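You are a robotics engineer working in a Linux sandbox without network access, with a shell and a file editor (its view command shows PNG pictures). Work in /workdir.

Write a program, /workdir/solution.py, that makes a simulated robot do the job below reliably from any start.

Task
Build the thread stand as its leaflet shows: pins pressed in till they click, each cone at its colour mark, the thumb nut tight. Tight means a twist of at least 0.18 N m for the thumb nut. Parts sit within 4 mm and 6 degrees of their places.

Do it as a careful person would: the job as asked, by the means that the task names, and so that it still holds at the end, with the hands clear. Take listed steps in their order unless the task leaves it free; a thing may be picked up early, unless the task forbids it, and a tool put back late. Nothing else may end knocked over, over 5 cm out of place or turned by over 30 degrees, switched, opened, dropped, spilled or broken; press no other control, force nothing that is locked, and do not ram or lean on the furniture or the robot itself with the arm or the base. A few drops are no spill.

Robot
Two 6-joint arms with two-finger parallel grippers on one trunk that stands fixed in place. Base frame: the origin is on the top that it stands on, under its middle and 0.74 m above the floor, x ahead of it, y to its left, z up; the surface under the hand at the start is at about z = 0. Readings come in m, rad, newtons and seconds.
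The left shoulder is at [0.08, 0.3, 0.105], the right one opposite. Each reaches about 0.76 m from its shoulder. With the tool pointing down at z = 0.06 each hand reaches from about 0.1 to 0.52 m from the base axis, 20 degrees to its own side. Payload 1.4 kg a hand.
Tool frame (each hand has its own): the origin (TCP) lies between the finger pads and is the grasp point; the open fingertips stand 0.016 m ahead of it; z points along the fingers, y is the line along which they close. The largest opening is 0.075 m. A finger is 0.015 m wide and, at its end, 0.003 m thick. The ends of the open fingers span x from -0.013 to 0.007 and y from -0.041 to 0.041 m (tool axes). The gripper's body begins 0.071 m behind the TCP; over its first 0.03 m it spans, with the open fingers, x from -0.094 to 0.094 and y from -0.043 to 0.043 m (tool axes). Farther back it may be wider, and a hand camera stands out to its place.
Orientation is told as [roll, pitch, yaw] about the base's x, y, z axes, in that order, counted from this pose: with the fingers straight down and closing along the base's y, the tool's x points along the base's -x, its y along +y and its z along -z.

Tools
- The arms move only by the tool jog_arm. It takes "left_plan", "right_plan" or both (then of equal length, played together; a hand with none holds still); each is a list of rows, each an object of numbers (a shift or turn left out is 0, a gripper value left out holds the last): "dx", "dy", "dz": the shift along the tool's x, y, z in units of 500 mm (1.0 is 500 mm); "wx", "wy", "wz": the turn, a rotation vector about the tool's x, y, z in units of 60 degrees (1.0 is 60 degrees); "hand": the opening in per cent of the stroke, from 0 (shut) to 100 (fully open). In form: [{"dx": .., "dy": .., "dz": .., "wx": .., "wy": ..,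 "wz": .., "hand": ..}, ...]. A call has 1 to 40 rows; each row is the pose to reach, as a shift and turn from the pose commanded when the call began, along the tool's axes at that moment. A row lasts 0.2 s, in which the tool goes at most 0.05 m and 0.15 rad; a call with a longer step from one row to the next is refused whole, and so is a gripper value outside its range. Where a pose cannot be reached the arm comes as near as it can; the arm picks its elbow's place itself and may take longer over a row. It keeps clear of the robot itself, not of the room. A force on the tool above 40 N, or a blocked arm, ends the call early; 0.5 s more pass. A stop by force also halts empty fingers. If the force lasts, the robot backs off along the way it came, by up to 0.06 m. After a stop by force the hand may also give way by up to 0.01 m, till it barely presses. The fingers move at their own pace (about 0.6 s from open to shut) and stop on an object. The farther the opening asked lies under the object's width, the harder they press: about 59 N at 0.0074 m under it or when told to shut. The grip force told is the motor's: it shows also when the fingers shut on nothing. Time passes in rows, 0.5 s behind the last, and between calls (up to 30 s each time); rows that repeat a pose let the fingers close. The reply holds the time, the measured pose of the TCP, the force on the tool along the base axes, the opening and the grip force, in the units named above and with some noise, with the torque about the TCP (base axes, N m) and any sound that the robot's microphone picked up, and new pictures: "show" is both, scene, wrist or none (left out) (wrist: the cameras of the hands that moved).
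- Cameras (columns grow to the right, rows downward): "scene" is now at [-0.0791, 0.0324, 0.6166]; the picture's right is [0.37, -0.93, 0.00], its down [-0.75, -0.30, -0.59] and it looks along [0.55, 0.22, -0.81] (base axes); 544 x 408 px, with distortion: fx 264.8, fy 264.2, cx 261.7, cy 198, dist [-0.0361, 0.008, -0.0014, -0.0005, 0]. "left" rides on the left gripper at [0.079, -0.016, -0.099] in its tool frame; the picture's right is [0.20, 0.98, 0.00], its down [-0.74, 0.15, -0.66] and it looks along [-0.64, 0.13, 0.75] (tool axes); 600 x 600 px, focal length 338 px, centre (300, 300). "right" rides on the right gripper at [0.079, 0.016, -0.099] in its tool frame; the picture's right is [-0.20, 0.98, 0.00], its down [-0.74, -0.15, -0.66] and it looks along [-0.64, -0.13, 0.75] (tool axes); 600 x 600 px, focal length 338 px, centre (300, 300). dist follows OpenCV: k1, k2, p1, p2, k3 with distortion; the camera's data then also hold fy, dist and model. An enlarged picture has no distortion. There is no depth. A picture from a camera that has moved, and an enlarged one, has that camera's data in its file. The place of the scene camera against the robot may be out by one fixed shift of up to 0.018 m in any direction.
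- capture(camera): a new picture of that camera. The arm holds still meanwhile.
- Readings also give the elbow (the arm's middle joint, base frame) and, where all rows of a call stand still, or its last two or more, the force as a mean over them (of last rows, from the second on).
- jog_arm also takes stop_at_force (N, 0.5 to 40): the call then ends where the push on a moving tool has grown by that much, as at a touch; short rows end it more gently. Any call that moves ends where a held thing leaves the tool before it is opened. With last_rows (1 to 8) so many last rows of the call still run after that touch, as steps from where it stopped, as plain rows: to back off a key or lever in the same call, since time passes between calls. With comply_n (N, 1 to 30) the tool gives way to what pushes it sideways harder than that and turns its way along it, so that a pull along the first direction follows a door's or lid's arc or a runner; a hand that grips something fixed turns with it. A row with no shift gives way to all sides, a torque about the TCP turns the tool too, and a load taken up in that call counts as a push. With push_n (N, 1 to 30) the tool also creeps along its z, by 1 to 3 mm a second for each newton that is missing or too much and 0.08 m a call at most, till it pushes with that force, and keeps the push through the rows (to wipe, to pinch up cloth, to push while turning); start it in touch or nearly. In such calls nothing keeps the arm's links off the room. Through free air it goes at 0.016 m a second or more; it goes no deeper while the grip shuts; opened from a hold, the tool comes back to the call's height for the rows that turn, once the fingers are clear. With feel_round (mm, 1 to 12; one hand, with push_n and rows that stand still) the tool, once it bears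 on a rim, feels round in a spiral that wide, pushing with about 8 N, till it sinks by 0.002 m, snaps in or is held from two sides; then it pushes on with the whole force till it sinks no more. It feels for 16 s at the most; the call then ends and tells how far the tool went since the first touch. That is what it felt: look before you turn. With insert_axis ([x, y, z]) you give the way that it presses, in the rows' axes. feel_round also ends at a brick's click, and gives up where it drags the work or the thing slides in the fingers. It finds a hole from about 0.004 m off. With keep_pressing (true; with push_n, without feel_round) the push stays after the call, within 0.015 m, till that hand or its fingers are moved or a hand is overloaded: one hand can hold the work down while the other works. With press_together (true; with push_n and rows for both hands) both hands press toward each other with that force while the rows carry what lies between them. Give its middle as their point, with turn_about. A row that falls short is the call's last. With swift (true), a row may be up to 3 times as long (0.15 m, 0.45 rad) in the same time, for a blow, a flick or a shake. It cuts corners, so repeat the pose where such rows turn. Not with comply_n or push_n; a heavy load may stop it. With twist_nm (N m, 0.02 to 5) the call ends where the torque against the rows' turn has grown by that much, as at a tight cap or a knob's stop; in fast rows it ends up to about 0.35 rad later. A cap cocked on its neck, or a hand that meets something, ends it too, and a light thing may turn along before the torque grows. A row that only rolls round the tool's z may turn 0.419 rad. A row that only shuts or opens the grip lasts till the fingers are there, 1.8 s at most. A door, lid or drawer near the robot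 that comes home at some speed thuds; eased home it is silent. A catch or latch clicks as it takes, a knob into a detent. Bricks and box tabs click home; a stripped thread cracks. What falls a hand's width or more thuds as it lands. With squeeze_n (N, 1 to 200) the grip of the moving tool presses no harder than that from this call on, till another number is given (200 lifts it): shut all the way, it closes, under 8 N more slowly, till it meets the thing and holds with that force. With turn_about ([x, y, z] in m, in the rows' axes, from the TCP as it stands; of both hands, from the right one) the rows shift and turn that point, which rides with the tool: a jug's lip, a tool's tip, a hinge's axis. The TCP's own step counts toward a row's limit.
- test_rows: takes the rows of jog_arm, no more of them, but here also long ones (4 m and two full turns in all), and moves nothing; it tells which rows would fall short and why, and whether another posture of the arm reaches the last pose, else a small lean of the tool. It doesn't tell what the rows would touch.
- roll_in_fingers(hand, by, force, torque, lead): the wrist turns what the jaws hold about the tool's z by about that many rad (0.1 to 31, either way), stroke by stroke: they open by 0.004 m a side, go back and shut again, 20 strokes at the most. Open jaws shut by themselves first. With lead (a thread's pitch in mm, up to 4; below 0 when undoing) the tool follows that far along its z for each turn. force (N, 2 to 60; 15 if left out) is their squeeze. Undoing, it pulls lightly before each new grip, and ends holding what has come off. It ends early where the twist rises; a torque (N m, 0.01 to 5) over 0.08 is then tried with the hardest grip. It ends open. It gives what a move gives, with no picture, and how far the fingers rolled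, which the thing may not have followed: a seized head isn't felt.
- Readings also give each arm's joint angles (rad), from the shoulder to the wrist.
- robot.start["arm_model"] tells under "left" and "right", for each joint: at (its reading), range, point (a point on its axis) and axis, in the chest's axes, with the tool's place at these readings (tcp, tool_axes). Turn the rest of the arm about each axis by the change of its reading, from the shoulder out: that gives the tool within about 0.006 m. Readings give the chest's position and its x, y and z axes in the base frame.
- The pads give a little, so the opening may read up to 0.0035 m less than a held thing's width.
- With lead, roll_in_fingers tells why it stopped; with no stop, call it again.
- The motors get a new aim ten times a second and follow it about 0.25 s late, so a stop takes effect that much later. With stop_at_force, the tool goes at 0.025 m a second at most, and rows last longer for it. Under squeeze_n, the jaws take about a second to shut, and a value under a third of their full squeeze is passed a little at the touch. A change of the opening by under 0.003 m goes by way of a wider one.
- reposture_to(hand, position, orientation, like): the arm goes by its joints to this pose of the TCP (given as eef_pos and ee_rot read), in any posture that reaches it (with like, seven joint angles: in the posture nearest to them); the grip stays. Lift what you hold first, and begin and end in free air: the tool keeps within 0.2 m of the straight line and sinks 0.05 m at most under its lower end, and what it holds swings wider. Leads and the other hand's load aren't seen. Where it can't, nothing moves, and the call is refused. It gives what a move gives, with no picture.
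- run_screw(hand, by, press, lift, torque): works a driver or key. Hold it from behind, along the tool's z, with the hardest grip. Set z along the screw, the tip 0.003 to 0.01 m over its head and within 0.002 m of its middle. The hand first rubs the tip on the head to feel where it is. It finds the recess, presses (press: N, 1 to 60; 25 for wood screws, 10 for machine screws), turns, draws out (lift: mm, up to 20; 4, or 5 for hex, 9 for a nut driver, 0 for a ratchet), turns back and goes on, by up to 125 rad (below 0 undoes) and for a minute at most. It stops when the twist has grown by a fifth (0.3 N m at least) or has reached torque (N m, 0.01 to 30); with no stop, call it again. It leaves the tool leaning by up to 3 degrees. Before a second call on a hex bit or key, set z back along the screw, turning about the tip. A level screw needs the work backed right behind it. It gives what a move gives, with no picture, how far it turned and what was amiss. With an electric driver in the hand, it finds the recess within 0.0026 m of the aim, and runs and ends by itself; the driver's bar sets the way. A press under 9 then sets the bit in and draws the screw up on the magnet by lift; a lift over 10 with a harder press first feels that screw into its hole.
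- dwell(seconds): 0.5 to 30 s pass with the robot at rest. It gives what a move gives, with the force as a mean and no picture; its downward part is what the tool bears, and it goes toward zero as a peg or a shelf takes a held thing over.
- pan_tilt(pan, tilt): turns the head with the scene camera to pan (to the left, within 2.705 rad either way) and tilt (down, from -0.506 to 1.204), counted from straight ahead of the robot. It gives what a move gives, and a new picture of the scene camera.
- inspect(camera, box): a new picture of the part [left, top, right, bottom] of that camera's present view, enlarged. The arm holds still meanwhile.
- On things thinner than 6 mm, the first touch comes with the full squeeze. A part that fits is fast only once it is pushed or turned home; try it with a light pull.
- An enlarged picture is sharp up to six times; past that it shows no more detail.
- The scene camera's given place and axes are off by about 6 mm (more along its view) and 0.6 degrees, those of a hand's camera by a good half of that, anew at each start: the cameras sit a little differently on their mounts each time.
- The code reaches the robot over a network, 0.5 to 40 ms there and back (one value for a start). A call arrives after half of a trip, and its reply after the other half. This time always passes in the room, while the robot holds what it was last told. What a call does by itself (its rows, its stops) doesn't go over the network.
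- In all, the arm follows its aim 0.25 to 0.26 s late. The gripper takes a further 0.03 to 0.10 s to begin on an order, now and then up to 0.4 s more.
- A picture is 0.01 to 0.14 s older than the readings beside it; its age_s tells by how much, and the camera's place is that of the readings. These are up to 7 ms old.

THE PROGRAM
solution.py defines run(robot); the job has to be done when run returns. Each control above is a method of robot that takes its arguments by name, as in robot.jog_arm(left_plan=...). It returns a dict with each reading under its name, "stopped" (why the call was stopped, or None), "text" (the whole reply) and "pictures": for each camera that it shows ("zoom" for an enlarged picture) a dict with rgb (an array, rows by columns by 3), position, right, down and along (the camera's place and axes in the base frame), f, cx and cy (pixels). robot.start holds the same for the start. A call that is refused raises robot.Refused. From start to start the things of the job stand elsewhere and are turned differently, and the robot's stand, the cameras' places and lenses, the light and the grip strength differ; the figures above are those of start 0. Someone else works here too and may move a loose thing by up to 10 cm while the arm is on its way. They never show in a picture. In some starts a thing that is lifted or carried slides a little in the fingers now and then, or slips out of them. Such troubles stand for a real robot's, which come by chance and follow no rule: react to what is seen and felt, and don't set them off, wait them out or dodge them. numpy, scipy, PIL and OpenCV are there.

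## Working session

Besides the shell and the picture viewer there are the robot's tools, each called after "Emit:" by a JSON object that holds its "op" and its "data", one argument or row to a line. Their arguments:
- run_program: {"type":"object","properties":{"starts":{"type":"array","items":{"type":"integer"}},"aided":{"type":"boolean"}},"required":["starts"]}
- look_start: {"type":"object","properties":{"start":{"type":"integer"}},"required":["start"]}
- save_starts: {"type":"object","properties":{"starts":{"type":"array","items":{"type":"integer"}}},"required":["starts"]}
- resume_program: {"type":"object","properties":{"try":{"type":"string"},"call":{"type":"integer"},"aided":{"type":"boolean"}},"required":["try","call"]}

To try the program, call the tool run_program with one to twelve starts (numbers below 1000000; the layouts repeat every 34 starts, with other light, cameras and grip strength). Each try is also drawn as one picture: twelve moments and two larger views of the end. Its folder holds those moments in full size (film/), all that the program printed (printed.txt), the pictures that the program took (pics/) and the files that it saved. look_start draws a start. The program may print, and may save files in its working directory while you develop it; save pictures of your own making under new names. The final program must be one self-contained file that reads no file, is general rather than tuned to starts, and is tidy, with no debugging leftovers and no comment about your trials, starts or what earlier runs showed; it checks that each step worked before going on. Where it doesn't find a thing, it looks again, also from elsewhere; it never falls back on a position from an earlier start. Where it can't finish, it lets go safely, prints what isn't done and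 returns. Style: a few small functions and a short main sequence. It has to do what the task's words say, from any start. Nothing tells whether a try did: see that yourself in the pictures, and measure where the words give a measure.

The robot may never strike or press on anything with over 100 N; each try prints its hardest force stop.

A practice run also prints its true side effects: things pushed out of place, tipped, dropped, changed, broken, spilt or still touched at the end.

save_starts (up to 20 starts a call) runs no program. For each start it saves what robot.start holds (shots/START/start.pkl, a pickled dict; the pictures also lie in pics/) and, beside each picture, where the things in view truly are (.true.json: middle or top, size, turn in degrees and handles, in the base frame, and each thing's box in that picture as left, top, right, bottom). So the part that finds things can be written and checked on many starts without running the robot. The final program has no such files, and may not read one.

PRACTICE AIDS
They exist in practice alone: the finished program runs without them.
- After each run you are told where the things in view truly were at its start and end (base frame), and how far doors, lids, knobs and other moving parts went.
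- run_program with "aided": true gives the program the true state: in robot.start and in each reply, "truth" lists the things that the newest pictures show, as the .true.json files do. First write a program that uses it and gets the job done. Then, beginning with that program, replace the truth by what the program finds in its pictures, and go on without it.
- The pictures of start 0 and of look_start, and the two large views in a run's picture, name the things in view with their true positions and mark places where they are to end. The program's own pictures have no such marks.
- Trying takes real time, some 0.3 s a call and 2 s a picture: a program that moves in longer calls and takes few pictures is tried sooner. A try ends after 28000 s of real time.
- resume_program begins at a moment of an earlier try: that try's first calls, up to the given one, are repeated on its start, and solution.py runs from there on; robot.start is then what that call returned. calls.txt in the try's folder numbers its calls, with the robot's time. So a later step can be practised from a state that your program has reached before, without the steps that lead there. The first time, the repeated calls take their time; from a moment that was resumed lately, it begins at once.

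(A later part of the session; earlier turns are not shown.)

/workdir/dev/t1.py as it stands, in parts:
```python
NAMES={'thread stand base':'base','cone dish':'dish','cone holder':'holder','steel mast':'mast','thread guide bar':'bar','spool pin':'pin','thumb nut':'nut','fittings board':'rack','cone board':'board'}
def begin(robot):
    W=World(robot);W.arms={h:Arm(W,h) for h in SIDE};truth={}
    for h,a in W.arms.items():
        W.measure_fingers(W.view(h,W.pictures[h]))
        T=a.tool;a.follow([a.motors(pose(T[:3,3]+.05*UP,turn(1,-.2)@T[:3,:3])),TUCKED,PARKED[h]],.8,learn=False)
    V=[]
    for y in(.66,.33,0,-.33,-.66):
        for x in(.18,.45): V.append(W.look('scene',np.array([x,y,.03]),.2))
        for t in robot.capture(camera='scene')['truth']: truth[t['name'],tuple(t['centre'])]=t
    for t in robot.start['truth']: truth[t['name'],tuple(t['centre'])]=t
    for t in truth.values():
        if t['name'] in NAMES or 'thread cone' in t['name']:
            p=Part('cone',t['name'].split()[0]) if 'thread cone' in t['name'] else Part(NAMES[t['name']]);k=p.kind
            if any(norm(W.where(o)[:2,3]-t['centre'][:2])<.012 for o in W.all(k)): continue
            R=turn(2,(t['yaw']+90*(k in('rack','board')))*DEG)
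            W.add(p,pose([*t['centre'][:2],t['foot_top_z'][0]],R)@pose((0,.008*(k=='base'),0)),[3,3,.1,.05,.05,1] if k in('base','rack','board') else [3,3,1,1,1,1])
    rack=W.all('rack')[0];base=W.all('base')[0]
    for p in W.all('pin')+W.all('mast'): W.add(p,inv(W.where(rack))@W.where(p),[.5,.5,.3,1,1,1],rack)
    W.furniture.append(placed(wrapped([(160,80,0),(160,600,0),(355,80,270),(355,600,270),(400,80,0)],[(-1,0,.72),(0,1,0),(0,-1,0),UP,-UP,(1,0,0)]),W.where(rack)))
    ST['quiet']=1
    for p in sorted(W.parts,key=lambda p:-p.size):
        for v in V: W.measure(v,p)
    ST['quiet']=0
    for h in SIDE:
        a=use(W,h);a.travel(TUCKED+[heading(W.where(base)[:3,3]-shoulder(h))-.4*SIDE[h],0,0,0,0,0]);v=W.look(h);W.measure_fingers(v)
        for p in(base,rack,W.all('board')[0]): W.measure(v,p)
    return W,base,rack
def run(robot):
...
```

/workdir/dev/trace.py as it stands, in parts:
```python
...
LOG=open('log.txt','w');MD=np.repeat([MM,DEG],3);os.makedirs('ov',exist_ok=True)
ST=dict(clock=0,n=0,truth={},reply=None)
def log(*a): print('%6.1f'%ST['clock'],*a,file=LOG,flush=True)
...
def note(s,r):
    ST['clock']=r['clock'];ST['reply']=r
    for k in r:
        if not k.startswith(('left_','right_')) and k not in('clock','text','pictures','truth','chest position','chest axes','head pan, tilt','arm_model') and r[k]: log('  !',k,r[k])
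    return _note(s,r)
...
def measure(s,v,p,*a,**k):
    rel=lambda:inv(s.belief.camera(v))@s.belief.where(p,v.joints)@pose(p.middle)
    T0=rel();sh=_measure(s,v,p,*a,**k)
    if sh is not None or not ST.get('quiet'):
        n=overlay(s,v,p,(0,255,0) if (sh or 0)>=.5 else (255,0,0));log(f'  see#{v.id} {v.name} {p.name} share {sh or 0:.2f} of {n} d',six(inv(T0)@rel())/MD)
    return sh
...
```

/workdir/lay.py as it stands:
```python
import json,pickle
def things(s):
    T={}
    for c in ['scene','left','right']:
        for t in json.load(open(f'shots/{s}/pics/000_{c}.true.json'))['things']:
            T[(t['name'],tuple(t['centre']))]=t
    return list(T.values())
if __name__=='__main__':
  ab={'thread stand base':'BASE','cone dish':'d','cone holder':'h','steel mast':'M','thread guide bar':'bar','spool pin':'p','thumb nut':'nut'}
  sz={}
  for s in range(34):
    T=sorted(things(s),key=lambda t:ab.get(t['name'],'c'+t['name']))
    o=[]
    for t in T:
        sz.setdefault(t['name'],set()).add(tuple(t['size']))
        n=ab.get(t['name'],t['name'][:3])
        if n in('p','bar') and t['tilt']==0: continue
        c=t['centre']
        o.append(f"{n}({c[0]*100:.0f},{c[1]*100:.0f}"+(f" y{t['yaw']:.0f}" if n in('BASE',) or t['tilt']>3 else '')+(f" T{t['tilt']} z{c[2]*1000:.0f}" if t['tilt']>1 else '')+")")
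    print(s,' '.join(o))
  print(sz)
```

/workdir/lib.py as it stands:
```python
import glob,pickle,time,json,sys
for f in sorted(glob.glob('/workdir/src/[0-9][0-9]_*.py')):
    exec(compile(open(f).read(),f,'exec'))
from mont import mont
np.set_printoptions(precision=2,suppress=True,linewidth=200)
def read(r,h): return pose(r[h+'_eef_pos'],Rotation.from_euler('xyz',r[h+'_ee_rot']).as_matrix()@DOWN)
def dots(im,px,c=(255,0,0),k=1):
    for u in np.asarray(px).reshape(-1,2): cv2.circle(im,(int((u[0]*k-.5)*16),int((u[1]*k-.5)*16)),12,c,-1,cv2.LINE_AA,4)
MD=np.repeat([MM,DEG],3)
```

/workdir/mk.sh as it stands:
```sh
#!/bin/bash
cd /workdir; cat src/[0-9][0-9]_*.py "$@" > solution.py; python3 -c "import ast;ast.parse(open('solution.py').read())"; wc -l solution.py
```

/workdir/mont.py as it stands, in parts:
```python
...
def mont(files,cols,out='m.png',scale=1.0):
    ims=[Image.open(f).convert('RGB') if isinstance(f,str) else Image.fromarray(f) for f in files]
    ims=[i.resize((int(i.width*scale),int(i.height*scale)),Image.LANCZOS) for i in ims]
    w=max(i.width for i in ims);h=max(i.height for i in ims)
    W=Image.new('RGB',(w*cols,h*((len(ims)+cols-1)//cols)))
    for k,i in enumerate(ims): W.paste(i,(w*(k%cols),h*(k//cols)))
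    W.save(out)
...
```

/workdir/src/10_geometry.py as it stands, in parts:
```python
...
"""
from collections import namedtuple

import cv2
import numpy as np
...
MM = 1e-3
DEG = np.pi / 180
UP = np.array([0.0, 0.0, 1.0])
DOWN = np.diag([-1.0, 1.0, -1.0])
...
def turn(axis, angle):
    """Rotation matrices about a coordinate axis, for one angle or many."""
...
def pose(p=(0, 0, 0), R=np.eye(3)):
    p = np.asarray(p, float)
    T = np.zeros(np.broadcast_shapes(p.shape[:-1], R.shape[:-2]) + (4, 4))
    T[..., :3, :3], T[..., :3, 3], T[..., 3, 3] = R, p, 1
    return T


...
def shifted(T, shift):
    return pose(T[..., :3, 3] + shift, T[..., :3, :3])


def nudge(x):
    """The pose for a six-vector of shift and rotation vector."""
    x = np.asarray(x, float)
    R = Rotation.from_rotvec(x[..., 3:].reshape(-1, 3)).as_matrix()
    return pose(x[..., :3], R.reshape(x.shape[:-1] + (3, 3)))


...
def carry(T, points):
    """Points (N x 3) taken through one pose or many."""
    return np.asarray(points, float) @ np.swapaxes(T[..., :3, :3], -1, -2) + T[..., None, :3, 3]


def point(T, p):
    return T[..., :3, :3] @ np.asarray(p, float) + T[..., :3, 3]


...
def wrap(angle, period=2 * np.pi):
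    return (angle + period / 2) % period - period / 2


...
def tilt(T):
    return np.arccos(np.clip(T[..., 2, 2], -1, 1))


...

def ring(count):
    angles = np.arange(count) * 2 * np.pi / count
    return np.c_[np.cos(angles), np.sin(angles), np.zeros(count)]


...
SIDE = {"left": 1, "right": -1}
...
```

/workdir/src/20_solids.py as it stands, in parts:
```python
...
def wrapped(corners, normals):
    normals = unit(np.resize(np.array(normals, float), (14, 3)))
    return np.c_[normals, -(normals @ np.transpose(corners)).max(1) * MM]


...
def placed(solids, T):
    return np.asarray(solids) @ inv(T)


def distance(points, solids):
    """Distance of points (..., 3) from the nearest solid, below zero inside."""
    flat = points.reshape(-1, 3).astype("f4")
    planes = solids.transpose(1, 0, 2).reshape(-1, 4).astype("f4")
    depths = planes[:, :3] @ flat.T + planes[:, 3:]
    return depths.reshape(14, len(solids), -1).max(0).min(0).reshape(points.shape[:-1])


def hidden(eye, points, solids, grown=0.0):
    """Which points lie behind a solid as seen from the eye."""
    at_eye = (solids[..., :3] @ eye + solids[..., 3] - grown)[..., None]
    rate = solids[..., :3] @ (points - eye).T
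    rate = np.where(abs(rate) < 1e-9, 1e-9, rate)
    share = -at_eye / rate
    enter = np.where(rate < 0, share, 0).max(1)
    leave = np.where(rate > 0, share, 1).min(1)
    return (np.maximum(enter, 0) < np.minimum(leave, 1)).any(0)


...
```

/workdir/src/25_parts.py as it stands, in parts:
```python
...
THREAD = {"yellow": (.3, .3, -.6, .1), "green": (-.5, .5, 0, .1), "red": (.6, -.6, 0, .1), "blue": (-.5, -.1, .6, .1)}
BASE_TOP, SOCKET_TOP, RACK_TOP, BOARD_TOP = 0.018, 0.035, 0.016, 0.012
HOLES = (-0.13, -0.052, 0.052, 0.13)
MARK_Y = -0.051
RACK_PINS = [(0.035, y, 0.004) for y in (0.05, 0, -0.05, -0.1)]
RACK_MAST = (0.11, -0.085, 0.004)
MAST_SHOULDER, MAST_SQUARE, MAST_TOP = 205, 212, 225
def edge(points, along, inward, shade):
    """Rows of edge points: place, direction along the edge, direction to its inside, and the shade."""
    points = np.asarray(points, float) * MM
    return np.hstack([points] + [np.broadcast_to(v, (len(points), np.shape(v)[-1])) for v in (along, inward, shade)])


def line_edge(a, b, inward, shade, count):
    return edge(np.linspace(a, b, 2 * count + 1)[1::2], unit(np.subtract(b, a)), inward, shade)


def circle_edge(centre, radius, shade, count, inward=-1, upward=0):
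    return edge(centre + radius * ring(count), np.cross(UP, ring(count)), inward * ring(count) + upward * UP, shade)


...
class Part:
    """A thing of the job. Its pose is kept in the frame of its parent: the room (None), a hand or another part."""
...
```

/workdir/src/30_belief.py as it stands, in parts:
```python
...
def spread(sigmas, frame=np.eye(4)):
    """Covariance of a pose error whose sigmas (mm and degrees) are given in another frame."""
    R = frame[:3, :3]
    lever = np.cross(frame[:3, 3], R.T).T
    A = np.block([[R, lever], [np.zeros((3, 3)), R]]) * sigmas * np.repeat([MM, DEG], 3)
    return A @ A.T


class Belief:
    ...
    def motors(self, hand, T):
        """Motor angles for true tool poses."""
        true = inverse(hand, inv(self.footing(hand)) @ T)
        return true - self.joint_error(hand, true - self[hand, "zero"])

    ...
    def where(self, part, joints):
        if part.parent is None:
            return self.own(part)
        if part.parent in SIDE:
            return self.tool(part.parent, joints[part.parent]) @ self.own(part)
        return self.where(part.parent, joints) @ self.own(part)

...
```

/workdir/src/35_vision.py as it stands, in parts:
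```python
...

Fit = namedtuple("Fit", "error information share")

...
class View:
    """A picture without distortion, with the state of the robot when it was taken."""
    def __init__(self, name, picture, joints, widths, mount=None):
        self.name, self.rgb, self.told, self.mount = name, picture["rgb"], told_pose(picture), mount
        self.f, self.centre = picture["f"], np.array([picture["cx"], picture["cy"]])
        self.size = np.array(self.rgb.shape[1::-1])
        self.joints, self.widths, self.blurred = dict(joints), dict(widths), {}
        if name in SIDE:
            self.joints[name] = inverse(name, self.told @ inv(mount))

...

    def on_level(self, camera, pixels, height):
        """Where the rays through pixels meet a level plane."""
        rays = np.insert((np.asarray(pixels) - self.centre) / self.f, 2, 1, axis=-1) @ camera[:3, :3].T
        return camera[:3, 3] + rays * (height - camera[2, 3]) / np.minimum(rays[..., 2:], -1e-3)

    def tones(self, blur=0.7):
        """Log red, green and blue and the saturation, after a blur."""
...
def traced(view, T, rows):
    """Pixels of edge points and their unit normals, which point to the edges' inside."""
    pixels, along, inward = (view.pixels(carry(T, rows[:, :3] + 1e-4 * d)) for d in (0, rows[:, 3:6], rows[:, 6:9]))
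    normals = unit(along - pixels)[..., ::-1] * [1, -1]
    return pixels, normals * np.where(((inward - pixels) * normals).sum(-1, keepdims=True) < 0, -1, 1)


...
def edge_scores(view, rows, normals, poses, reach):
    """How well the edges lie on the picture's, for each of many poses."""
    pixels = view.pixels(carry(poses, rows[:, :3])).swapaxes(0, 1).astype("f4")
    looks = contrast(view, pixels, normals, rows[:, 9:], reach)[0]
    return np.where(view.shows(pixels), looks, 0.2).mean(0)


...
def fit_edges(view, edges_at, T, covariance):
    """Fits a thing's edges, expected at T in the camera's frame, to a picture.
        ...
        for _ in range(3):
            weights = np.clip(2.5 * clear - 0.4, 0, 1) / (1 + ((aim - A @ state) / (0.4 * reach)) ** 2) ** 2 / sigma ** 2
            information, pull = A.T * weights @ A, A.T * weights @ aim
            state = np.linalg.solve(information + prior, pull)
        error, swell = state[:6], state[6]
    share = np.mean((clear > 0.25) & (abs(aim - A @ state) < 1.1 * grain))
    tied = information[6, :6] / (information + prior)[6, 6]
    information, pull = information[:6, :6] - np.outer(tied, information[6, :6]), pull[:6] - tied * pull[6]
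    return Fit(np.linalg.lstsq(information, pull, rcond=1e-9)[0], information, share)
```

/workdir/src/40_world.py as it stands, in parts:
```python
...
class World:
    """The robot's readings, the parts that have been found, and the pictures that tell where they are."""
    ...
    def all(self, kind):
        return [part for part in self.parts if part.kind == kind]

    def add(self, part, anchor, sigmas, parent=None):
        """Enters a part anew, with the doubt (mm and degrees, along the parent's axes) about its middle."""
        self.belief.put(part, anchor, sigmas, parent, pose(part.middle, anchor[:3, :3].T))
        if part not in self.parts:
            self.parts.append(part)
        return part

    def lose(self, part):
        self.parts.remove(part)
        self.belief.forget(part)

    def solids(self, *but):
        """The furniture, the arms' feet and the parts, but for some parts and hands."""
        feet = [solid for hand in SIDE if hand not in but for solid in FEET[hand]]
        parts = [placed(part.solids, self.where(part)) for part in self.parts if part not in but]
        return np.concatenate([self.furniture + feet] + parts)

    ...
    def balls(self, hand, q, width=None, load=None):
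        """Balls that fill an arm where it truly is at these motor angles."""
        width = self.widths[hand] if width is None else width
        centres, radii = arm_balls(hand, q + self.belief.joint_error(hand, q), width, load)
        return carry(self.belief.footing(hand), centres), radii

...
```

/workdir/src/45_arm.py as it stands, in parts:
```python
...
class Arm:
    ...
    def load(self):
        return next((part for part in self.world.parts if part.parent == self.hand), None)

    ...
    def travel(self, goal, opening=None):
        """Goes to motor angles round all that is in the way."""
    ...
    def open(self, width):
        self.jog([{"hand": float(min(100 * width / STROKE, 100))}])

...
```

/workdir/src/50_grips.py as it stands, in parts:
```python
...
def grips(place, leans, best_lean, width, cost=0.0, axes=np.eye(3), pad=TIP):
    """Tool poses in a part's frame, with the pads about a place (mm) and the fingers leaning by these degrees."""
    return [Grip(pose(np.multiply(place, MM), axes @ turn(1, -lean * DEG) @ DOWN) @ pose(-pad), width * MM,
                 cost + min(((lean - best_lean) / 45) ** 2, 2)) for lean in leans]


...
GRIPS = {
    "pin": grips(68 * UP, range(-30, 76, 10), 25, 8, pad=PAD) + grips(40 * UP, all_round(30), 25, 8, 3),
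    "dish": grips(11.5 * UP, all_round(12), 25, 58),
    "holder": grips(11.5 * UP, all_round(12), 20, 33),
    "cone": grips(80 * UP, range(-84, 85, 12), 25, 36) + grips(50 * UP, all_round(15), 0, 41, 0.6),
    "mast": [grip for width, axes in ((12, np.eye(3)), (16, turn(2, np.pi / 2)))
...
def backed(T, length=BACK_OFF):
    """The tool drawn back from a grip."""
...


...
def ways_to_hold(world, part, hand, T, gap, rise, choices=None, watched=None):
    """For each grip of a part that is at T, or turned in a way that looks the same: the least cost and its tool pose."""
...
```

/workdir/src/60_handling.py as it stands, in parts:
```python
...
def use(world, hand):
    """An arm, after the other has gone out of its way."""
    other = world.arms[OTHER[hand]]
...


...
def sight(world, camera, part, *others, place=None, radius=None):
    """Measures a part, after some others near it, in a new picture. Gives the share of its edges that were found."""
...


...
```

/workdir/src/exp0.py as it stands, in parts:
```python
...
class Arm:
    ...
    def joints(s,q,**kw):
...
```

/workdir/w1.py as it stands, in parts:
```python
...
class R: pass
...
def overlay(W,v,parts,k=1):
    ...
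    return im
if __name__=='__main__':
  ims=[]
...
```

View /workdir/m.png

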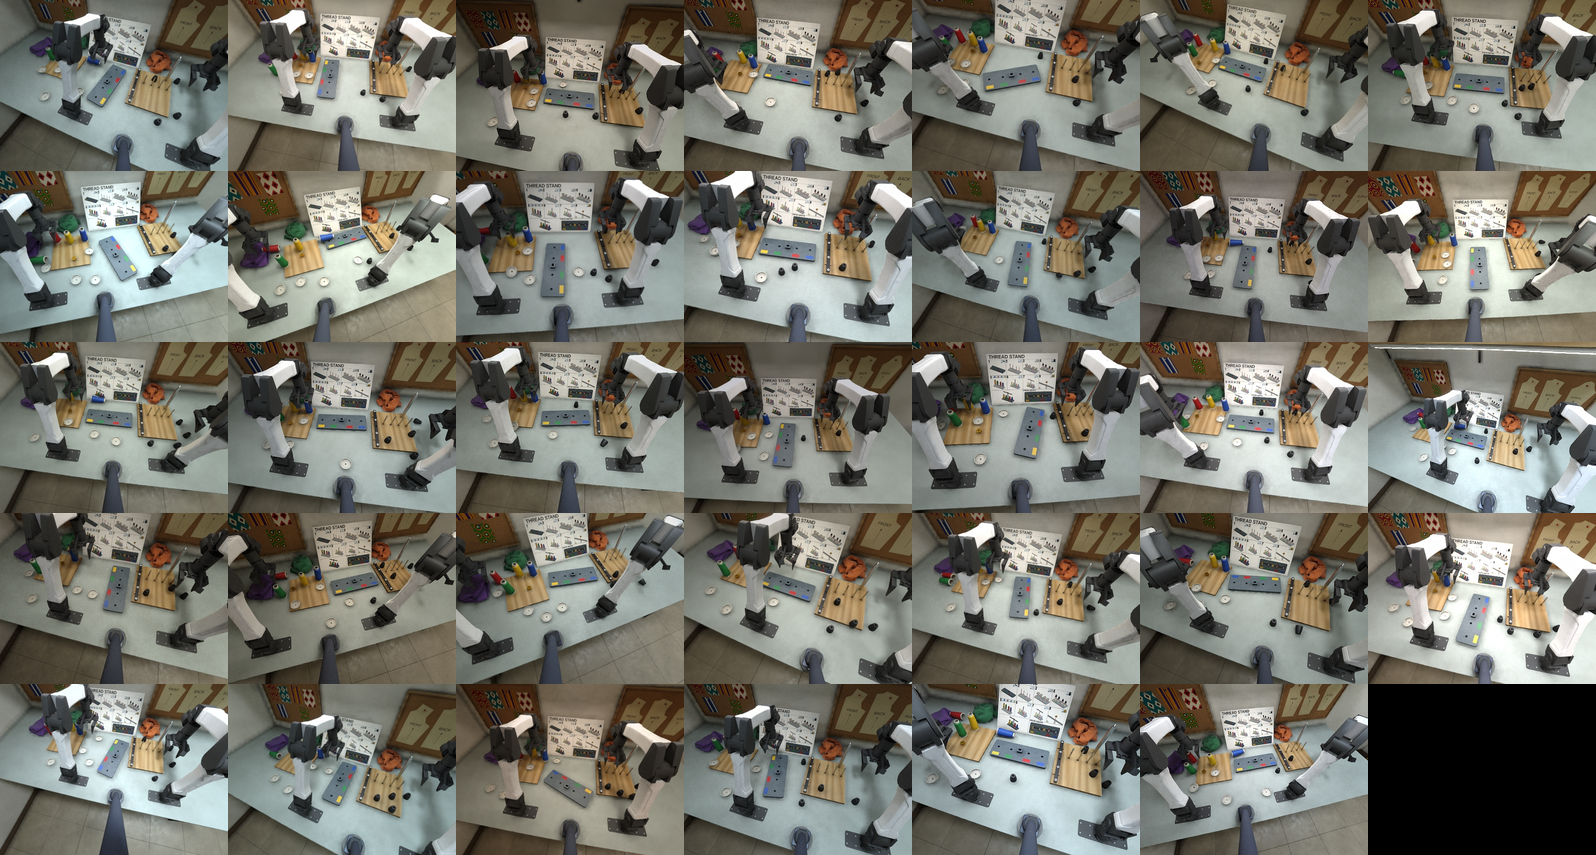

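```bash
cd /workdir; cat > src/55_finding.py <<'EOF'
# ---------------------------------------------------------------- finding things

# Hue (degrees) and its leeway, the range of saturation, and the range of brightness against the table's.
PAINT = {"yellow": (48, 12, 0.62, 1, 0.3, 9), "green": (130, 35, 0.4, 1, 0.12, 9), "red": (356, 13, 0.55, 1, 0.2, 9),
         "blue": (225, 20, 0.45, 1, 0.2, 9), "holder": (0, 180, 0, 0.6, 0, 0.45), "bar": (0, 180, 0, 0.6, 0, 0.5),
         "dish": (0, 180, 0, 0.3, 0.7, 9), "nut": (36, 12, 0.68, 1, 0.2, 9), "wood": (31, 14, 0.3, 0.75, 0.4, 9),
         "base": (225, 50, 0.08, 0.45, 0.35, 0.95), "table": (0, 180, 0, 0.22, 0.5, 9),
         "pin": (0, 180, 0, 1, 0, 9), "mast": (0, 180, 0, 1, 0, 9)}
WORK_AREA = np.array([[0.02, -0.95], [0.64, 0.95]])
CELL = 0.004
GRID = np.moveaxis(np.mgrid[WORK_AREA[0, 0]:WORK_AREA[1, 0]:CELL, WORK_AREA[0, 1]:WORK_AREA[1, 1]:CELL], 0, -1)


def painted(hsv, paint):
    hue, leeway_, low, high, dim, bright = PAINT[paint]
    return ((abs(wrap(hsv[..., 0] - hue, 360)) <= leeway_) & (hsv[..., 1] >= low) & (hsv[..., 1] <= high)
            & (hsv[..., 2] >= dim) & (hsv[..., 2] <= bright))


def top_view(world, views, height, *but):
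    """The colours of the work area as seen from above, right for things at this height; NaN where it is hidden."""
    points = np.insert(GRID, 2, height, axis=-1).reshape(-1, 3)
    hsv, off_centre = np.full(points.shape, np.nan), np.full(len(points), np.inf)
    for view in views:
        pixels = view.pixels(carry(inv(world.belief.camera(view)), points))
        off = norm(pixels - view.centre, axis=1)
        better = world.in_sight(view, *but)(points) & (off < off_centre)
        hsv[better], off_centre[better] = view.colours(pixels[better]), off[better]
    return hsv.reshape(GRID.shape[:2] + (3,))


def best_stamp(layers, yaws):
    """The level pose at which oblongs (mask, weight, x, y, half x, half y; mm) cover most of their masks."""
    offsets = np.moveaxis(np.mgrid[-55:56, -55:56], 0, -1) * CELL / MM
    best = (-np.inf, None)
    for yaw in yaws:
        local, score = offsets @ turn(2, yaw)[:2, :2], 0
        for mask, weight, *oblong in layers:
            stamp = (abs(local - oblong[:2]) <= oblong[2:]).all(-1).astype("f4")
            score += weight * cv2.filter2D(mask.astype("f4"), -1, stamp / stamp.sum(), borderType=cv2.BORDER_CONSTANT)
        if score.max() > best[0]:
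            best = (score.max(), pose([*GRID.reshape(-1, 2)[score.argmax()], 0], turn(2, yaw)))
    return best[1]


def find_slab(world, views, part):
    """Finds the base or one of the two wooden boards."""
    hsv = top_view(world, views, 0.016, part)
    wood = painted(hsv, "wood")
    if part.kind == "base":
        marks = np.any([painted(hsv, colour) for colour in THREAD], axis=0) & ~wood
        layers = [(marks, 0.25, x / MM, MARK_Y / MM, 18, 8) for x in HOLES]
        layers += [(painted(hsv, "base"), 1, 0, 8, 160, 40), (marks, -1, 0, 8, 160, 40)]
        T = best_stamp(layers, np.arange(0, 360, 4) * DEG)
    elif part.kind == "rack":
        T = best_stamp([(wood, 1, 0, 0, 145, 125), (painted(hsv, "bar"), 0.4, 0, 102, 140, 9)], np.arange(-6, 7, 2) * DEG)
    else:
        T = best_stamp([(wood, 1, 0, 0, 130, 125), (painted(hsv, "table"), -1, 0, 0, 130, 125)], np.arange(-6, 7, 2) * DEG)
    return confirm(world, views, world.add(part, T, [9, 9, 0.05, 0.02, 0.02, 2]), 0.55)


def confirm(world, views, part, least_share):
    """Keeps a newly entered part only if a view shows it there."""
    if max([world.measure(view, part, least_share=least_share) or 0 for view in views]) >= least_share:
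        return True
    world.lose(part)
    return False


def stances(part):
    """The poses in which a part may rest on a level plane, with its middle over the origin."""
    lying = {"cone": 94, "holder": 100, "pin": 91.5, "mast": 90, "nut": 90}
    yaws = turn(2, np.arange(0, 360, 18 if part.size < 0.07 else 6) * DEG)
    turns = list(yaws[:30]) if part.kind == "bar" else [] if part.kind in ("pin", "mast") else [np.eye(3)]
    if part.kind in lying:
        turns += list(yaws @ turn(0, lying[part.kind] * DEG))
    if part.kind in ("dish", "holder"):
        turns += [DOWN] + list(yaws[::2] @ turn(0, (20 if part.kind == "dish" else 30) * DEG))
    poses = pose(R=np.array(turns)) @ pose(-part.middle)
    return shifted(poses, -np.outer((carry(poses, part.balls[:, :3])[..., 2] - part.balls[:, 3]).min(1), UP))


def ground(world, places):
    """The height of the table, a board or the base under places."""
    heights = np.zeros(len(places))
    for kind, top in (("board", BOARD_TOP), ("rack", RACK_TOP), ("base", BASE_TOP)):
        for slab in world.all(kind):
            heights[distance(places * [1, 1, 0] + 0.002 * UP, placed(slab.solids, world.where(slab))) < 0] = top
    return heights


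def guesses(world, view, part, near=None):
    """Poses at which a view may show a part, each with a score."""
    camera, in_sight, resting = world.belief.camera(view), world.in_sight(view), stances(part)
    places = np.insert(GRID, 2, 0, axis=-1).reshape(-1, 3)
    places = places if near is None else places[norm(places[:, :2] - near[:2], axis=1) < 0.2]
    places[:, 2] = ground(world, places) + point(resting[0], part.middle)[2]
    places = places[in_sight(places)]
    local = carry(inv(camera), places)
    likely = view.likeness(part, view.pixels(local), view.f / np.median(np.r_[local[:, 2], 0.5]))
    places, found = places[likely], []
    patches = np.unique((places[:, :2] // 0.06) @ [100, 1], return_inverse=True)[1]
    for patch in (places[patches == k] for k in np.unique(patches)):
        reach, rays, tried = 0.0022 * view.f / norm(patch[0] - camera[:3, 3]), patch - camera[:3, 3], []
        for stance in resting:
            rise = point(stance, part.middle)[2]
            middles = patch + rays * (rise - point(resting[0], part.middle)[2]) / rays[:, 2:]
            middles += rays * (ground(world, middles) + rise - middles[:, 2])[:, None] / rays[:, 2:]
            poses = shifted(stance, middles - rise * UP)
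            T = inv(camera) @ poses[len(poses) // 2]
            rows = part.edges(inv(T)[:3, 3])
            rows = rows[::len(rows) // 60 + 1]
            scores = edge_scores(view, rows, traced(view, T, rows)[1], inv(camera) @ poses, reach)
            tried.append((scores.max(), poses[scores.argmax()]))
        found.append(sorted(tried, key=lambda each: -each[0])[:3] + tried[:1])
    return found


def judged(world, view, part, T):
    """Fits a part that is guessed at T to a view. Gives how well edges and colour then match, and the fitted pose."""
    camera, in_sight = world.belief.camera(view), world.in_sight(view)

    def edges_at(seen):
        rows = part.edges(inv(seen)[:3, 3])
        return rows[in_sight(carry(camera @ seen, rows[:, :3]))]

    fit = fit_edges(view, edges_at, inv(camera) @ T, spread(resting_doubt(T), pose(part.middle, T[:3, :3].T)))
    if fit is None:
        return 0, T
    shown = len(edges_at(fit.pose)) / len(part.edges(inv(fit.pose)[:3, 3]))
    inner = carry(fit.pose, part.middle + np.vstack([(part.balls[:, :3] - part.middle) * k for k in (0.4, 0.6, 0.8)]))
    inner = inner[in_sight(carry(camera, inner))]
    filled = painted(view.colours(view.pixels(inner)), part.colour or part.kind).sum() / max(len(inner), 1)
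    return fit.share * min(1, filled + 0.25) * min(1, shown + 0.4), camera @ fit.pose


def resting_doubt(T):
    return [5, 5, 1, 1.5, 1.5, 5] if abs(T[2, 2]) > 0.99 else [6, 6, 5, 7, 7, 8]


def find_loose(world, views, parts, near=None):
    """Finds some parts that look alike, as far as the views show them."""
    model, matches = parts[0], []
    found = [(each[0][0], view, each) for view in views for each in guesses(world, view, model, near)]
    for _, view, each in sorted(found, key=lambda entry: -entry[0])[:6 + 5 * len(parts)]:
        place = point(each[0][1], model.middle)
        if not any(match > 0.85 and norm(point(T, model.middle) - place) < 0.02 for match, T, _ in matches):
            fits = [judged(world, view, model, T) for _, T in each]
            matches.append((*max(fits, key=lambda fit: fit[0] + 0.06 * (tilt(fit[1]) < 0.1)), view))
    parts = list(parts)
    for match, T, view in sorted(matches, key=lambda entry: -entry[0]):
        if parts and match > 0.6 and judged(world, view, model, T)[0] > 0.66:
            others = [placed(other.solids, world.where(other)) for other in world.parts]
            if distance(point(T, model.middle), np.concatenate(others)) > 0.002:
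                if confirm(world, [view], world.add(parts[-1], T, np.multiply(resting_doubt(T), [3, 3, 1, 1, 1, 1])), 0.6):
                    parts.pop()


def find_racked(world, views, parts):
    """Finds the pins, the mast and the bar in the places that the fittings board has for them."""
    for rack in world.all("rack"):
        places = [("pin", pose(place)) for place in RACK_PINS]
        for kind, T in places + [("mast", pose(RACK_MAST, turn(2, np.pi / 2))), ("bar", pose(RACK_BAR))]:
            part = next((part for part in parts if part.kind == kind and part not in world.parts), None)
            there = world.where(rack) @ T
            if part and all(norm((world.where(other) - there)[:3, 3]) > 0.02 for other in world.all(kind)):
                doubt = [4, 3, 0.3, 0.3, 0.1, 1.5] if kind == "bar" else [0.3, 0.3, 0.3, 0.7, 0.7, 1]
                confirm(world, views, world.add(part, T, doubt, rack), 0.45)


def find(world, views, parts, near=None):
    """Finds those of the parts that are not known yet, as far as the views show them. Gives the ones still missing."""
    for part in parts:
        if part.kind in ("base", "rack", "board") and part not in world.parts:
            find_slab(world, views, part)
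    find_racked(world, views, parts)
    for name in dict.fromkeys(part.name for part in parts if part.kind in GRIPS):
        alike = [part for part in parts if part.name == name and part not in world.parts]
        if alike:
            find_loose(world, views, alike, near)
    return [part for part in parts if part not in world.parts]


EOF
python3 - <<'EOF'
s=open('/workdir/src/25_parts.py').read()
s=s.replace("RACK_MAST = (0.11, -0.085, 0.004)","RACK_MAST, RACK_BAR = (0.11, -0.085, 0.004), (0, 0.102, 0.024)")
open('/workdir/src/25_parts.py','w').write(s)
s=open('/workdir/src/35_vision.py').read()
s=s.replace('"error information share"','"error information share pose"').replace("information, share)","information, share, T @ nudge(error))")
s=s.replace('''        if name in SIDE:
            self.joints[name]''','''        smooth = cv2.GaussianBlur(self.rgb.astype("f4"), (0, 0), 1) + 1
        some = smooth[::6, ::6].reshape(-1, 3)
        pale = some[(some.min(1) > 0.7 * some.max(1)) & (some[:, 1] > 0.55 * np.percentile(some[:, 1], 95))]
        self.hsv = cv2.cvtColor(smooth / np.median(pale if len(pale) > 100 else some[:, 1:2], axis=0), cv2.COLOR_RGB2HSV)
        if name in SIDE:
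            self.joints[name]''')
s=s.replace('''    def on_level(self, camera, pixels, height):
        """Where the rays through pixels meet a level plane."""
        rays = np.insert((np.asarray(pixels) - self.centre) / self.f, 2, 1, axis=-1) @ camera[:3, :3].T
        return camera[:3, 3] + rays * (height - camera[2, 3]) / np.minimum(rays[..., 2:], -1e-3)
''','''    def at(self, image, pixels):
        columns, rows = np.clip(pixels, 0, self.size - 1).astype(int).T
        return image[rows, columns]

    def colours(self, pixels):
        return self.at(self.hsv, pixels)
''')
open('/workdir/src/35_vision.py','w').write(s)
s=open('/workdir/src/55_finding.py').read()
s=s.replace("view.likeness(part, view.pixels(local)","may_show(view, part, view.pixels(local)")
s=s.replace('''def guesses(''','''def may_show(view, part, pixels, scale):
    """Which pixels have a part's colour, and edges around them; scale is in pixels a metre."""
    coloured = cv2.GaussianBlur(painted(view.hsv, part.colour or part.kind).astype("f4"), (0, 0), 0.006 * scale)
    light = view.tones(1)[..., 1]
    edges = np.hypot(*np.gradient(light)) > 0.03
    busy = cv2.GaussianBlur(edges.astype("f4"), (0, 0), min(0.6 * part.size, 0.016) * scale)
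    return view.at((coloured > 0.55) & (busy > 0.04), pixels)


def guesses(''')
open('/workdir/src/55_finding.py','w').write(s)
EOF
cat > s1.py <<'EOF'
from w1 import *
NAMES={'thread stand base':'base','cone dish':'dish','cone holder':'holder','steel mast':'mast','thread guide bar':'bar','spool pin':'pin','thumb nut':'nut','fittings board':'rack','cone board':'board'}
import lay
def job_parts(): return [Part(k) for k in('base','rack','board')]+[Part('cone',c) for c in THREAD]+[Part(k) for k in['holder']*4+['dish']*4+['nut']+['pin']*4+['mast','bar']]
def report(W,s,truth):
    o=''
    for p in W.parts:
        T=W.where(p);c=point(T,p.middle);ts=[t for t in truth if NAMES.get(t['name'],t['name'].replace('thread ',''))==p.name]
        t=min(ts,key=lambda t:norm(c-t['centre']),default=None)
        if t is None or norm(c-t['centre'])>.025 or abs(tilt(T)/DEG-t['tilt'])>8 or t['tilt']>5: o+=f" {p.name}({c[0]*100:.0f},{c[1]*100:.0f} T{tilt(T)/DEG:.0f}"+(f"/{t['tilt']} e{norm(c-t['centre'])*1e3:.0f})" if t else '?)')
    return o
if __name__=='__main__':
  for d in sys.argv[1:]:
    s=int(d.split('start')[1]);o=pickle.load(open(f'{d}/out.pkl','rb'));r=R();r.start=o['start'];W=World(r)
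    W.joints=o.get('joints') or {h:np.array([-.5*k,-.8,1.9,.2,0,1.5*k]) for h,k in SIDE.items()}
    V=[W.view('scene',p) for p in o['tiles'] if 'dist' not in p];t0=time.time()
    miss=find(W,V,job_parts());miss=find(W,V,miss)
    print(s,'%.0fs'%(time.time()-t0),'MISSING',[p.name for p in miss],report(W,s,o.get('truth',[])+lay.things(s%34)),flush=True)
    mont([overlay(W,v,W.parts) for v in V[:9]],3,out=f'/tmp/s{s}.png')
EOF
export OMP_NUM_THREADS=1 OPENBLAS_NUM_THREADS=1; python3 s1.py runs/008*; cp /tmp/s26.png m.png
```

```text
12 45s MISSING []  board(34,-28 T0/0 e660) blue cone(43,17 T96/94 e27) holder(63,31 T2/0 e452) nut(40,41 T1?)
15 39s MISSING []  board(36,-28 T0/0 e663) yellow cone(48,39 T1/0 e30) green cone(39,47 T0/0 e27) blue cone(49,28 T112/0 e49) holder(45,-47 T100/100 e10) nut(36,38 T82/0 e24)
26 35s MISSING []  board(35,-18 T0/0 e658) green cone(34,67 T108/0 e29) red cone(43,68 T83/86 e6) holder(18,-15 T103/100 e6) holder(41,-32 T35/32 e5)
7 41s MISSING ['yellow cone']  rack(36,-47 T0?) board(38,-47 T0?) pin(40,-47 T0/0 e51) pin(40,-52 T0/0 e101) pin(40,-57 T1/0 e151) green cone(31,39 T92/94 e9) red cone(48,28 T105/0 e28) nut(28,16 T114?)
```

```bash
cd /workdir; python3 - <<'EOF'
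s=open('/workdir/src/55_finding.py').read()
s=s.replace('''    wood = painted(hsv, "wood")
''','''    wood = painted(hsv, "wood") & (ground(world, GRID) == 0)
''')
s=s.replace('''GRID = np.moveaxis(np.mgrid[WORK_AREA[0, 0]:WORK_AREA[1, 0]:CELL, WORK_AREA[0, 1]:WORK_AREA[1, 1]:CELL], 0, -1)''','''GRID = np.moveaxis(np.mgrid[0.02:0.62:CELL, -0.95:0.95:CELL, 0:1][..., 0], 0, -1)''').replace("WORK_AREA = np.array([[0.02, -0.95], [0.64, 0.95]])\n","")
s=s.replace("np.insert(GRID, 2, height, axis=-1).reshape(-1, 3)","GRID.reshape(-1, 3) + height * UP").replace("np.insert(GRID, 2, 0, axis=-1).reshape(-1, 3)","GRID.reshape(-1, 3).copy()").replace("hsv.reshape(GRID.shape[:2] + (3,))","hsv.reshape(GRID.shape)").replace("[*GRID.reshape(-1, 2)[score.argmax()], 0]","GRID.reshape(-1, 3)[score.argmax()]").replace("heights = np.zeros(len(places))","heights = np.zeros(places.shape[:-1])")
open('/workdir/src/55_finding.py','w').write(s)
EOF
export OMP_NUM_THREADS=1 OPENBLAS_NUM_THREADS=1; python3 s1.py runs/008_start{7,15} & python3 -m cProfile -s cumtime s1.py runs/008_start12 | head -32 | cut -c1-200; wait; cp /tmp/s15.png m.png
```

```text
7 37s MISSING []  rack(36,-47 T0?) board(36,18 T0?) pin(40,-47 T0/0 e53) pin(40,-52 T0/0 e102) pin(40,-57 T1/0 e152) green cone(31,39 T92/94 e10) red cone(48,28 T99/0 e30) nut(28,15 T119?)
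12 46s MISSING []  blue cone(43,17 T94/94 e28) holder(34,-17 T10/0 e114) nut(39,40 T1?)
         43081008 function calls (43042590 primitive calls) in 48.768 seconds

   Ordered by: cumulative time

   ncalls  tottime  percall  cumtime  percall filename:lineno(function)
    446/1    0.002    0.000   48.770   48.770 {built-in method builtins.exec}
        1    0.001    0.001   48.770   48.770 s1.py:1(<module>)
        2    0.002    0.001   46.449   23.224 55_finding.py:179(find)
        7    0.004    0.001   42.479    6.068 55_finding.py:149(find_loose)
       70    0.340    0.005   30.301    0.433 55_finding.py:100(guesses)
    15459    0.135    0.000   18.718    0.001 25_parts.py:181(edges)
    21211    1.438    0.000   14.524    0.001 25_parts.py:40(turned_outline)
      361    0.013    0.000   11.693    0.032 55_finding.py:127(judged)
    14273    0.226    0.000   10.621    0.001 35_vision.py:80(edge_scores)
      464    0.173    0.000   10.551    0.023 35_vision.py:121(fit_edges)
    78844    0.535    0.000   10.265    0.000 25_parts.py:26(circle_edge)
     2881    0.033    0.000    7.103    0.002 25_parts.py:115(cone_edges)
     2298    0.196    0.000    6.784    0.003 40_world.py:68(test)
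    16724    0.637    0.000    6.578    0.000 35_vision.py:64(contrast)
   316020    1.476    0.000    6.310    0.000 10_geometry.py:100(ring)
    12473    4.442    0.000    6.041    0.000 20_solids.py:30(hidden)
      410    0.152    0.000    5.883    0.014 35_vision.py:87(rough_fit)
     6752    0.012    0.000    5.579    0.001 25_parts.py:111(holder_edges)
    50172    0.224    0.000    5.380    0.000 35_vision.py:67(<genexpr>)
   327878    3.358    0.000    4.744    0.000 _index_tricks_impl.py:344(__getitem__)
     5284    0.041    0.000    4.729    0.001 25_parts.py:103(dish_edges)
    33448    0.240    0.000    4.335    0.000 35_vision.py:11(sample)
   147174    0.819    0.000    4.198    0.000 25_parts.py:16(edge)
   485447    4.162    0.000    4.162    0.000 {method 'reduce' of 'numpy.ufunc' objects}
    68330    0.152    0.000    3.478    0.000 25_parts.py:22(line_edge)
        3    0.000    0.000    3.349    1.116 55_finding.py:45(find_slab)
15 33s MISSING []  holder(45,-47 T100/100 e11) nut(35,38 T83/0 e17)
```

View /workdir/m.png

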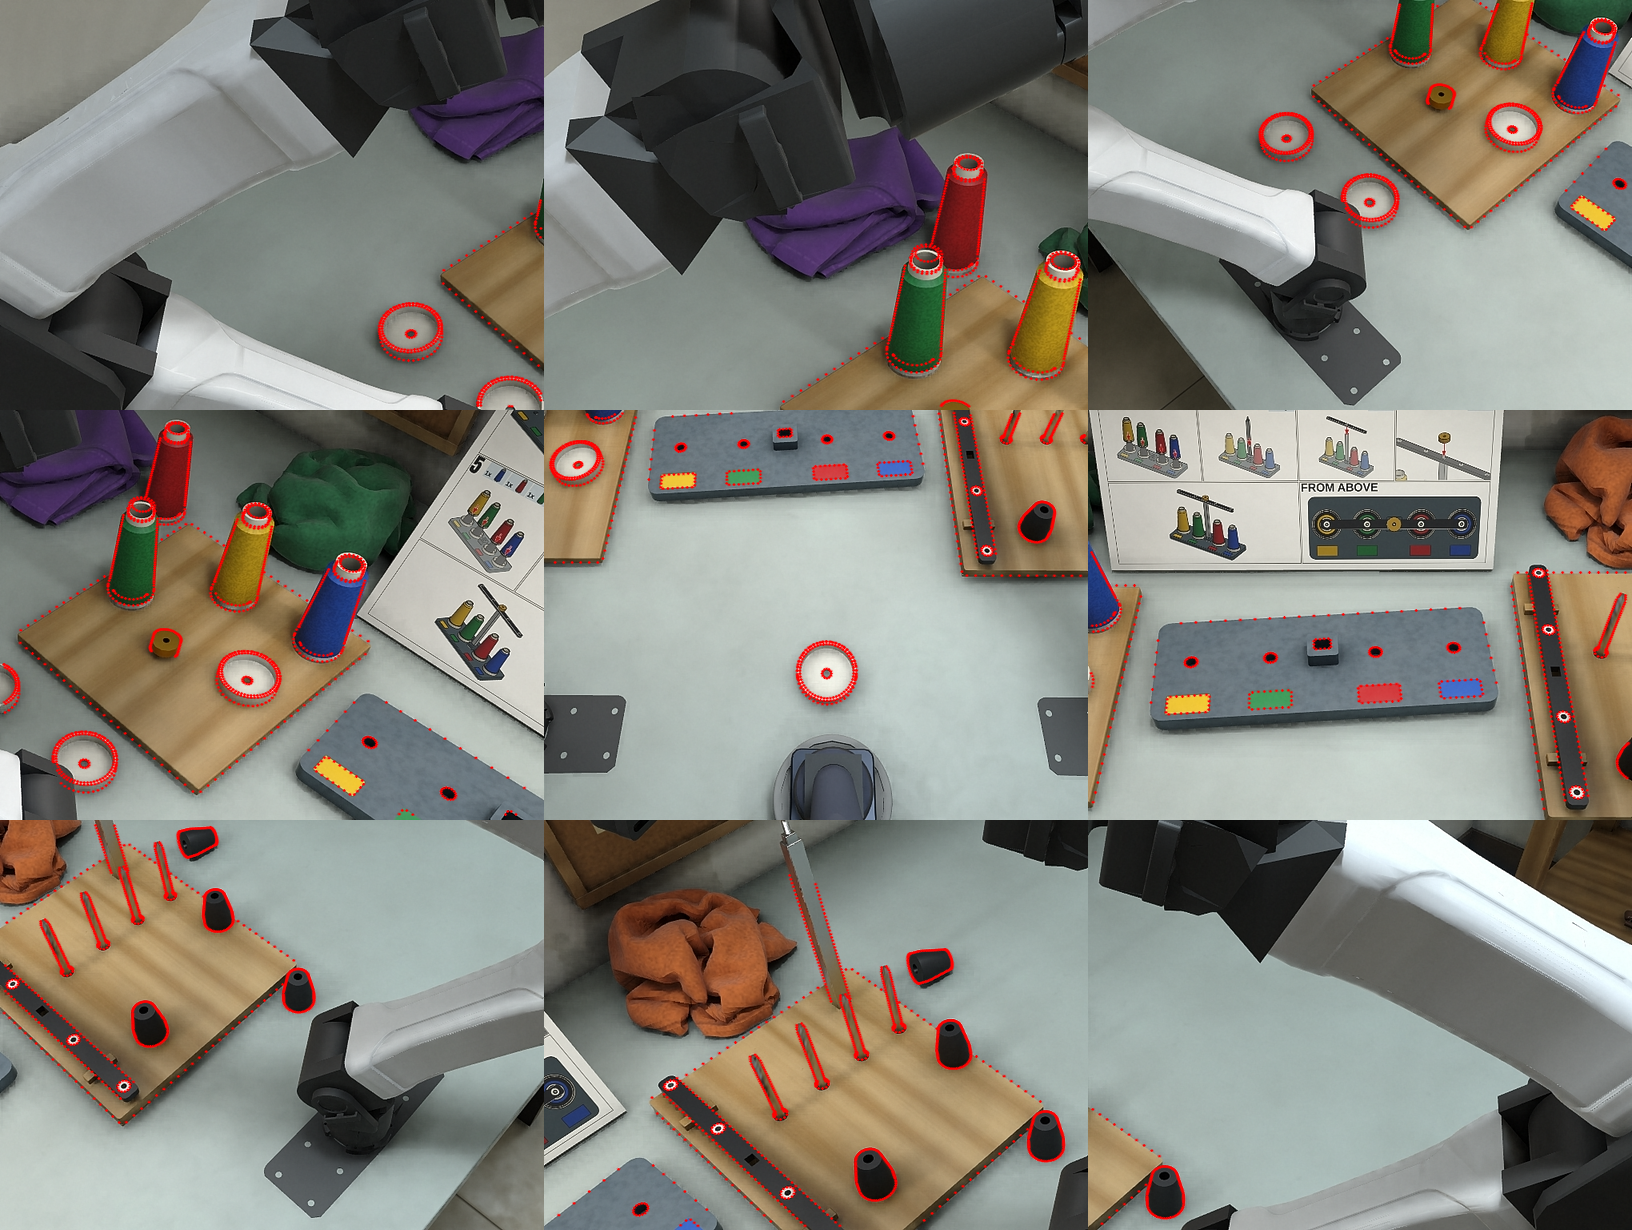

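```bash
cd /workdir; python3 - <<'EOF'
s=open('/workdir/src/55_finding.py').read()
a=s.index("    shown = len(edges_at(fit.pose))");b=s.index("def resting_doubt")
s=s[:a]+'''    rows, everything = edges_at(fit.pose), part.edges(inv(fit.pose)[:3, 3])
    match = fit.share * min(1, len(rows) / len(everything) / 2 + 0.55)
    rows = rows[(rows[:, 9:] == everything[0, 9:]).all(1)]
    if part.kind in ("cone", "holder", "nut", "bar") and len(rows):
        pixels, normals = traced(view, fit.pose, rows)
        inside, outside = (painted(view.colours(pixels + side * normals * view.f / fit.pose[2, 3]), part.colour or part.kind)
                           for side in (0.003, -0.003))
        match *= min(1, 0.1 + inside.mean()) * (1 - 0.6 * outside.mean())
    return match, camera @ fit.pose


'''+s[b:]
s=s.replace('''    coloured = cv2.GaussianBlur(painted(view.hsv, part.colour or part.kind).astype("f4"), (0, 0), 0.006 * scale)
    light = view.tones(1)[..., 1]
    edges = np.hypot(*np.gradient(light)) > 0.03
    busy = cv2.GaussianBlur(edges.astype("f4"), (0, 0), min(0.6 * part.size, 0.016) * scale)
    return view.at((coloured > 0.55) & (busy > 0.04), pixels)
''','''    def around(mask, size):
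        return view.at(cv2.blur(mask.astype("f4"), (int(size * scale) + 1,) * 2), pixels)

    coloured, edges = painted(view.hsv, part.colour or part.kind), np.hypot(*np.gradient(view.tones(1)[..., 1])) > 0.025
    if part.kind in ("dish", "pin", "mast"):
        return (around(coloured, 0.03) > 0.7) & (around(edges, 0.02) > 0.04) & (around(edges, 0.05) > 0.06)
    return (around(coloured, 0.015) > 0.6) & (around(coloured, 0.1) < 0.7)
''')
open('/workdir/src/55_finding.py','w').write(s)
s=open('/workdir/src/10_geometry.py').read()
s=s.replace("from collections import namedtuple\n","from collections import namedtuple\nfrom functools import cache\n").replace("def ring(count)","@cache\ndef ring(count)")
open('/workdir/src/10_geometry.py','w').write(s)
s=open('/workdir/src/25_parts.py').read()
s=s.replace('''    points = np.asarray(points, float) * MM
    return np.hstack([points] + [np.broadcast_to(v, (len(points), np.shape(v)[-1])) for v in (along, inward, shade)])
''','''    rows = np.empty((len(points), 13))
    rows[:, :3], rows[:, 3:6], rows[:, 6:9], rows[:, 9:] = points * MM, along, inward, shade
    return rows
''').replace("np.cross(UP, ring(count))","ring(count)[:, (1, 0, 2)] * (-1, 1, 0)").replace("np.linspace(a, b, 2 * count + 1)[1::2]","a + np.outer((np.arange(count) + 0.5) / max(count, 1), np.subtract(b, a))")
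open('/workdir/src/25_parts.py','w').write(s)
s=open('/workdir/src/20_solids.py').read()
s=s.replace('''    at_eye = (solids[..., :3] @ eye + solids[..., 3] - grown)[..., None]
    rate = solids[..., :3] @ (points - eye).T
    rate = np.where(abs(rate) < 1e-9, 1e-9, rate)
''','''    at_eye = (solids[..., :3] @ eye + solids[..., 3] - grown)[..., None].astype("f4")
    rate = solids[..., :3].astype("f4") @ (points - eye).T.astype("f4") + 1e-12
    near = ~((at_eye[..., 0] > 0) & ((at_eye + rate).min(2, initial=1) > 0)).any(1)
    at_eye, rate = at_eye[near], rate[near]
''')
open('/workdir/src/20_solids.py','w').write(s)
s=open('/workdir/dev/t1.py').read()
a=s.index("        for t in robot.capture");b=s.index("    for h in SIDE:\n        a=use")
s=s[:a]+'''    pickle.dump(dict(start=robot.start,tiles=[v.picture for v in V],joints=W.joints),open('out.pkl','wb'))
    parts=[Part(k) for k in('base','rack','board')]+[Part('cone',c) for c in THREAD]+[Part(k) for k in['holder']*4+['dish']*4+['nut']+['pin']*4+['mast','bar']]
    ST['quiet']=1;log([p.name for p in find(W,V,find(W,V,parts))]);ST['quiet']=0
    rack=W.all('rack')[0];base=W.all('base')[0]
    W.furniture.append(placed(wrapped([(160,80,0),(160,600,0),(355,80,270),(355,600,270),(400,80,0)],[(-1,0,.72),(0,1,0),(0,-1,0),UP,-UP,(1,0,0)]),W.where(rack)))
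'''+s[b:]
s=s.replace("    return W,base,rack","""    for k in('nut','cone','holder','dish','mast'):
        p=W.all(k)[0];sight(W,'scene',p,place=point(W.where(p),(0,0,.2)) if k=='mast' else None,radius=.03)
    a=use(W,'left');p=W.all('nut')[0];c,tools=ways_to_hold(W,p,'left',W.where(p),.04,.03,grips(11.5*UP,[42],0,28));a.travel(a.motors(backed(tools[0],.03)));sight(W,'left',p,radius=.025)
    return W,base,rack""")
open('/workdir/dev/t1.py','w').write(s)
s=open('/workdir/dev/trace.py').read()
s=s.replace("not k.startswith(('left_','right_'))","not k.startswith(('left_','right_')) and 'allow a turn' not in k")
s+='''_vi=View.__init__
def vi(s,name,picture,*a,**k): _vi(s,name,picture,*a,**k);s.picture=picture
View.__init__=vi
'''
s=s.replace("    return sh\n","    if sh and sh>.4: pickle.dump((v.id,v.name,v.f,v.centre,p.kind,p.colour,rel()@pose(-p.middle),sh),FITS);FITS.flush();cv2.imwrite('ov/%03d_raw.jpg'%v.id,v.rgb[...,::-1],[1,96])\n    return sh\n").replace("ST=dict(","FITS=open('fits.pkl','wb')\nST=dict(")
open('/workdir/dev/trace.py','w').write(s)
EOF
export OMP_NUM_THREADS=1 OPENBLAS_NUM_THREADS=1; python3 s1.py runs/008_start{7,15} & python3 s1.py runs/008_start{12,26}; wait; ./mk.sh dev/trace.py dev/t1.py
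```

```text
7 33s MISSING ['yellow cone', 'red cone', 'blue cone']  rack(36,-47 T0?) board(36,18 T0?) pin(40,-47 T0/0 e52) pin(40,-52 T0/0 e102) pin(40,-57 T1/0 e152) green cone(31,39 T92/94 e11) nut(28,16 T4?)
12 34s MISSING ['yellow cone', 'red cone', 'holder']  blue cone(43,17 T95/94 e30) nut(39,40 T1?)
15 32s MISSING ['yellow cone', 'green cone', 'blue cone']  holder(45,-47 T100/100 e12)
26 34s MISSING ['green cone', 'blue cone', 'dish']  red cone(41,65 T119/86 e41) holder(18,-15 T103/100 e8) holder(17,-2 T26/0 e15) holder(41,-32 T32/32 e7)
1563 solution.py
```

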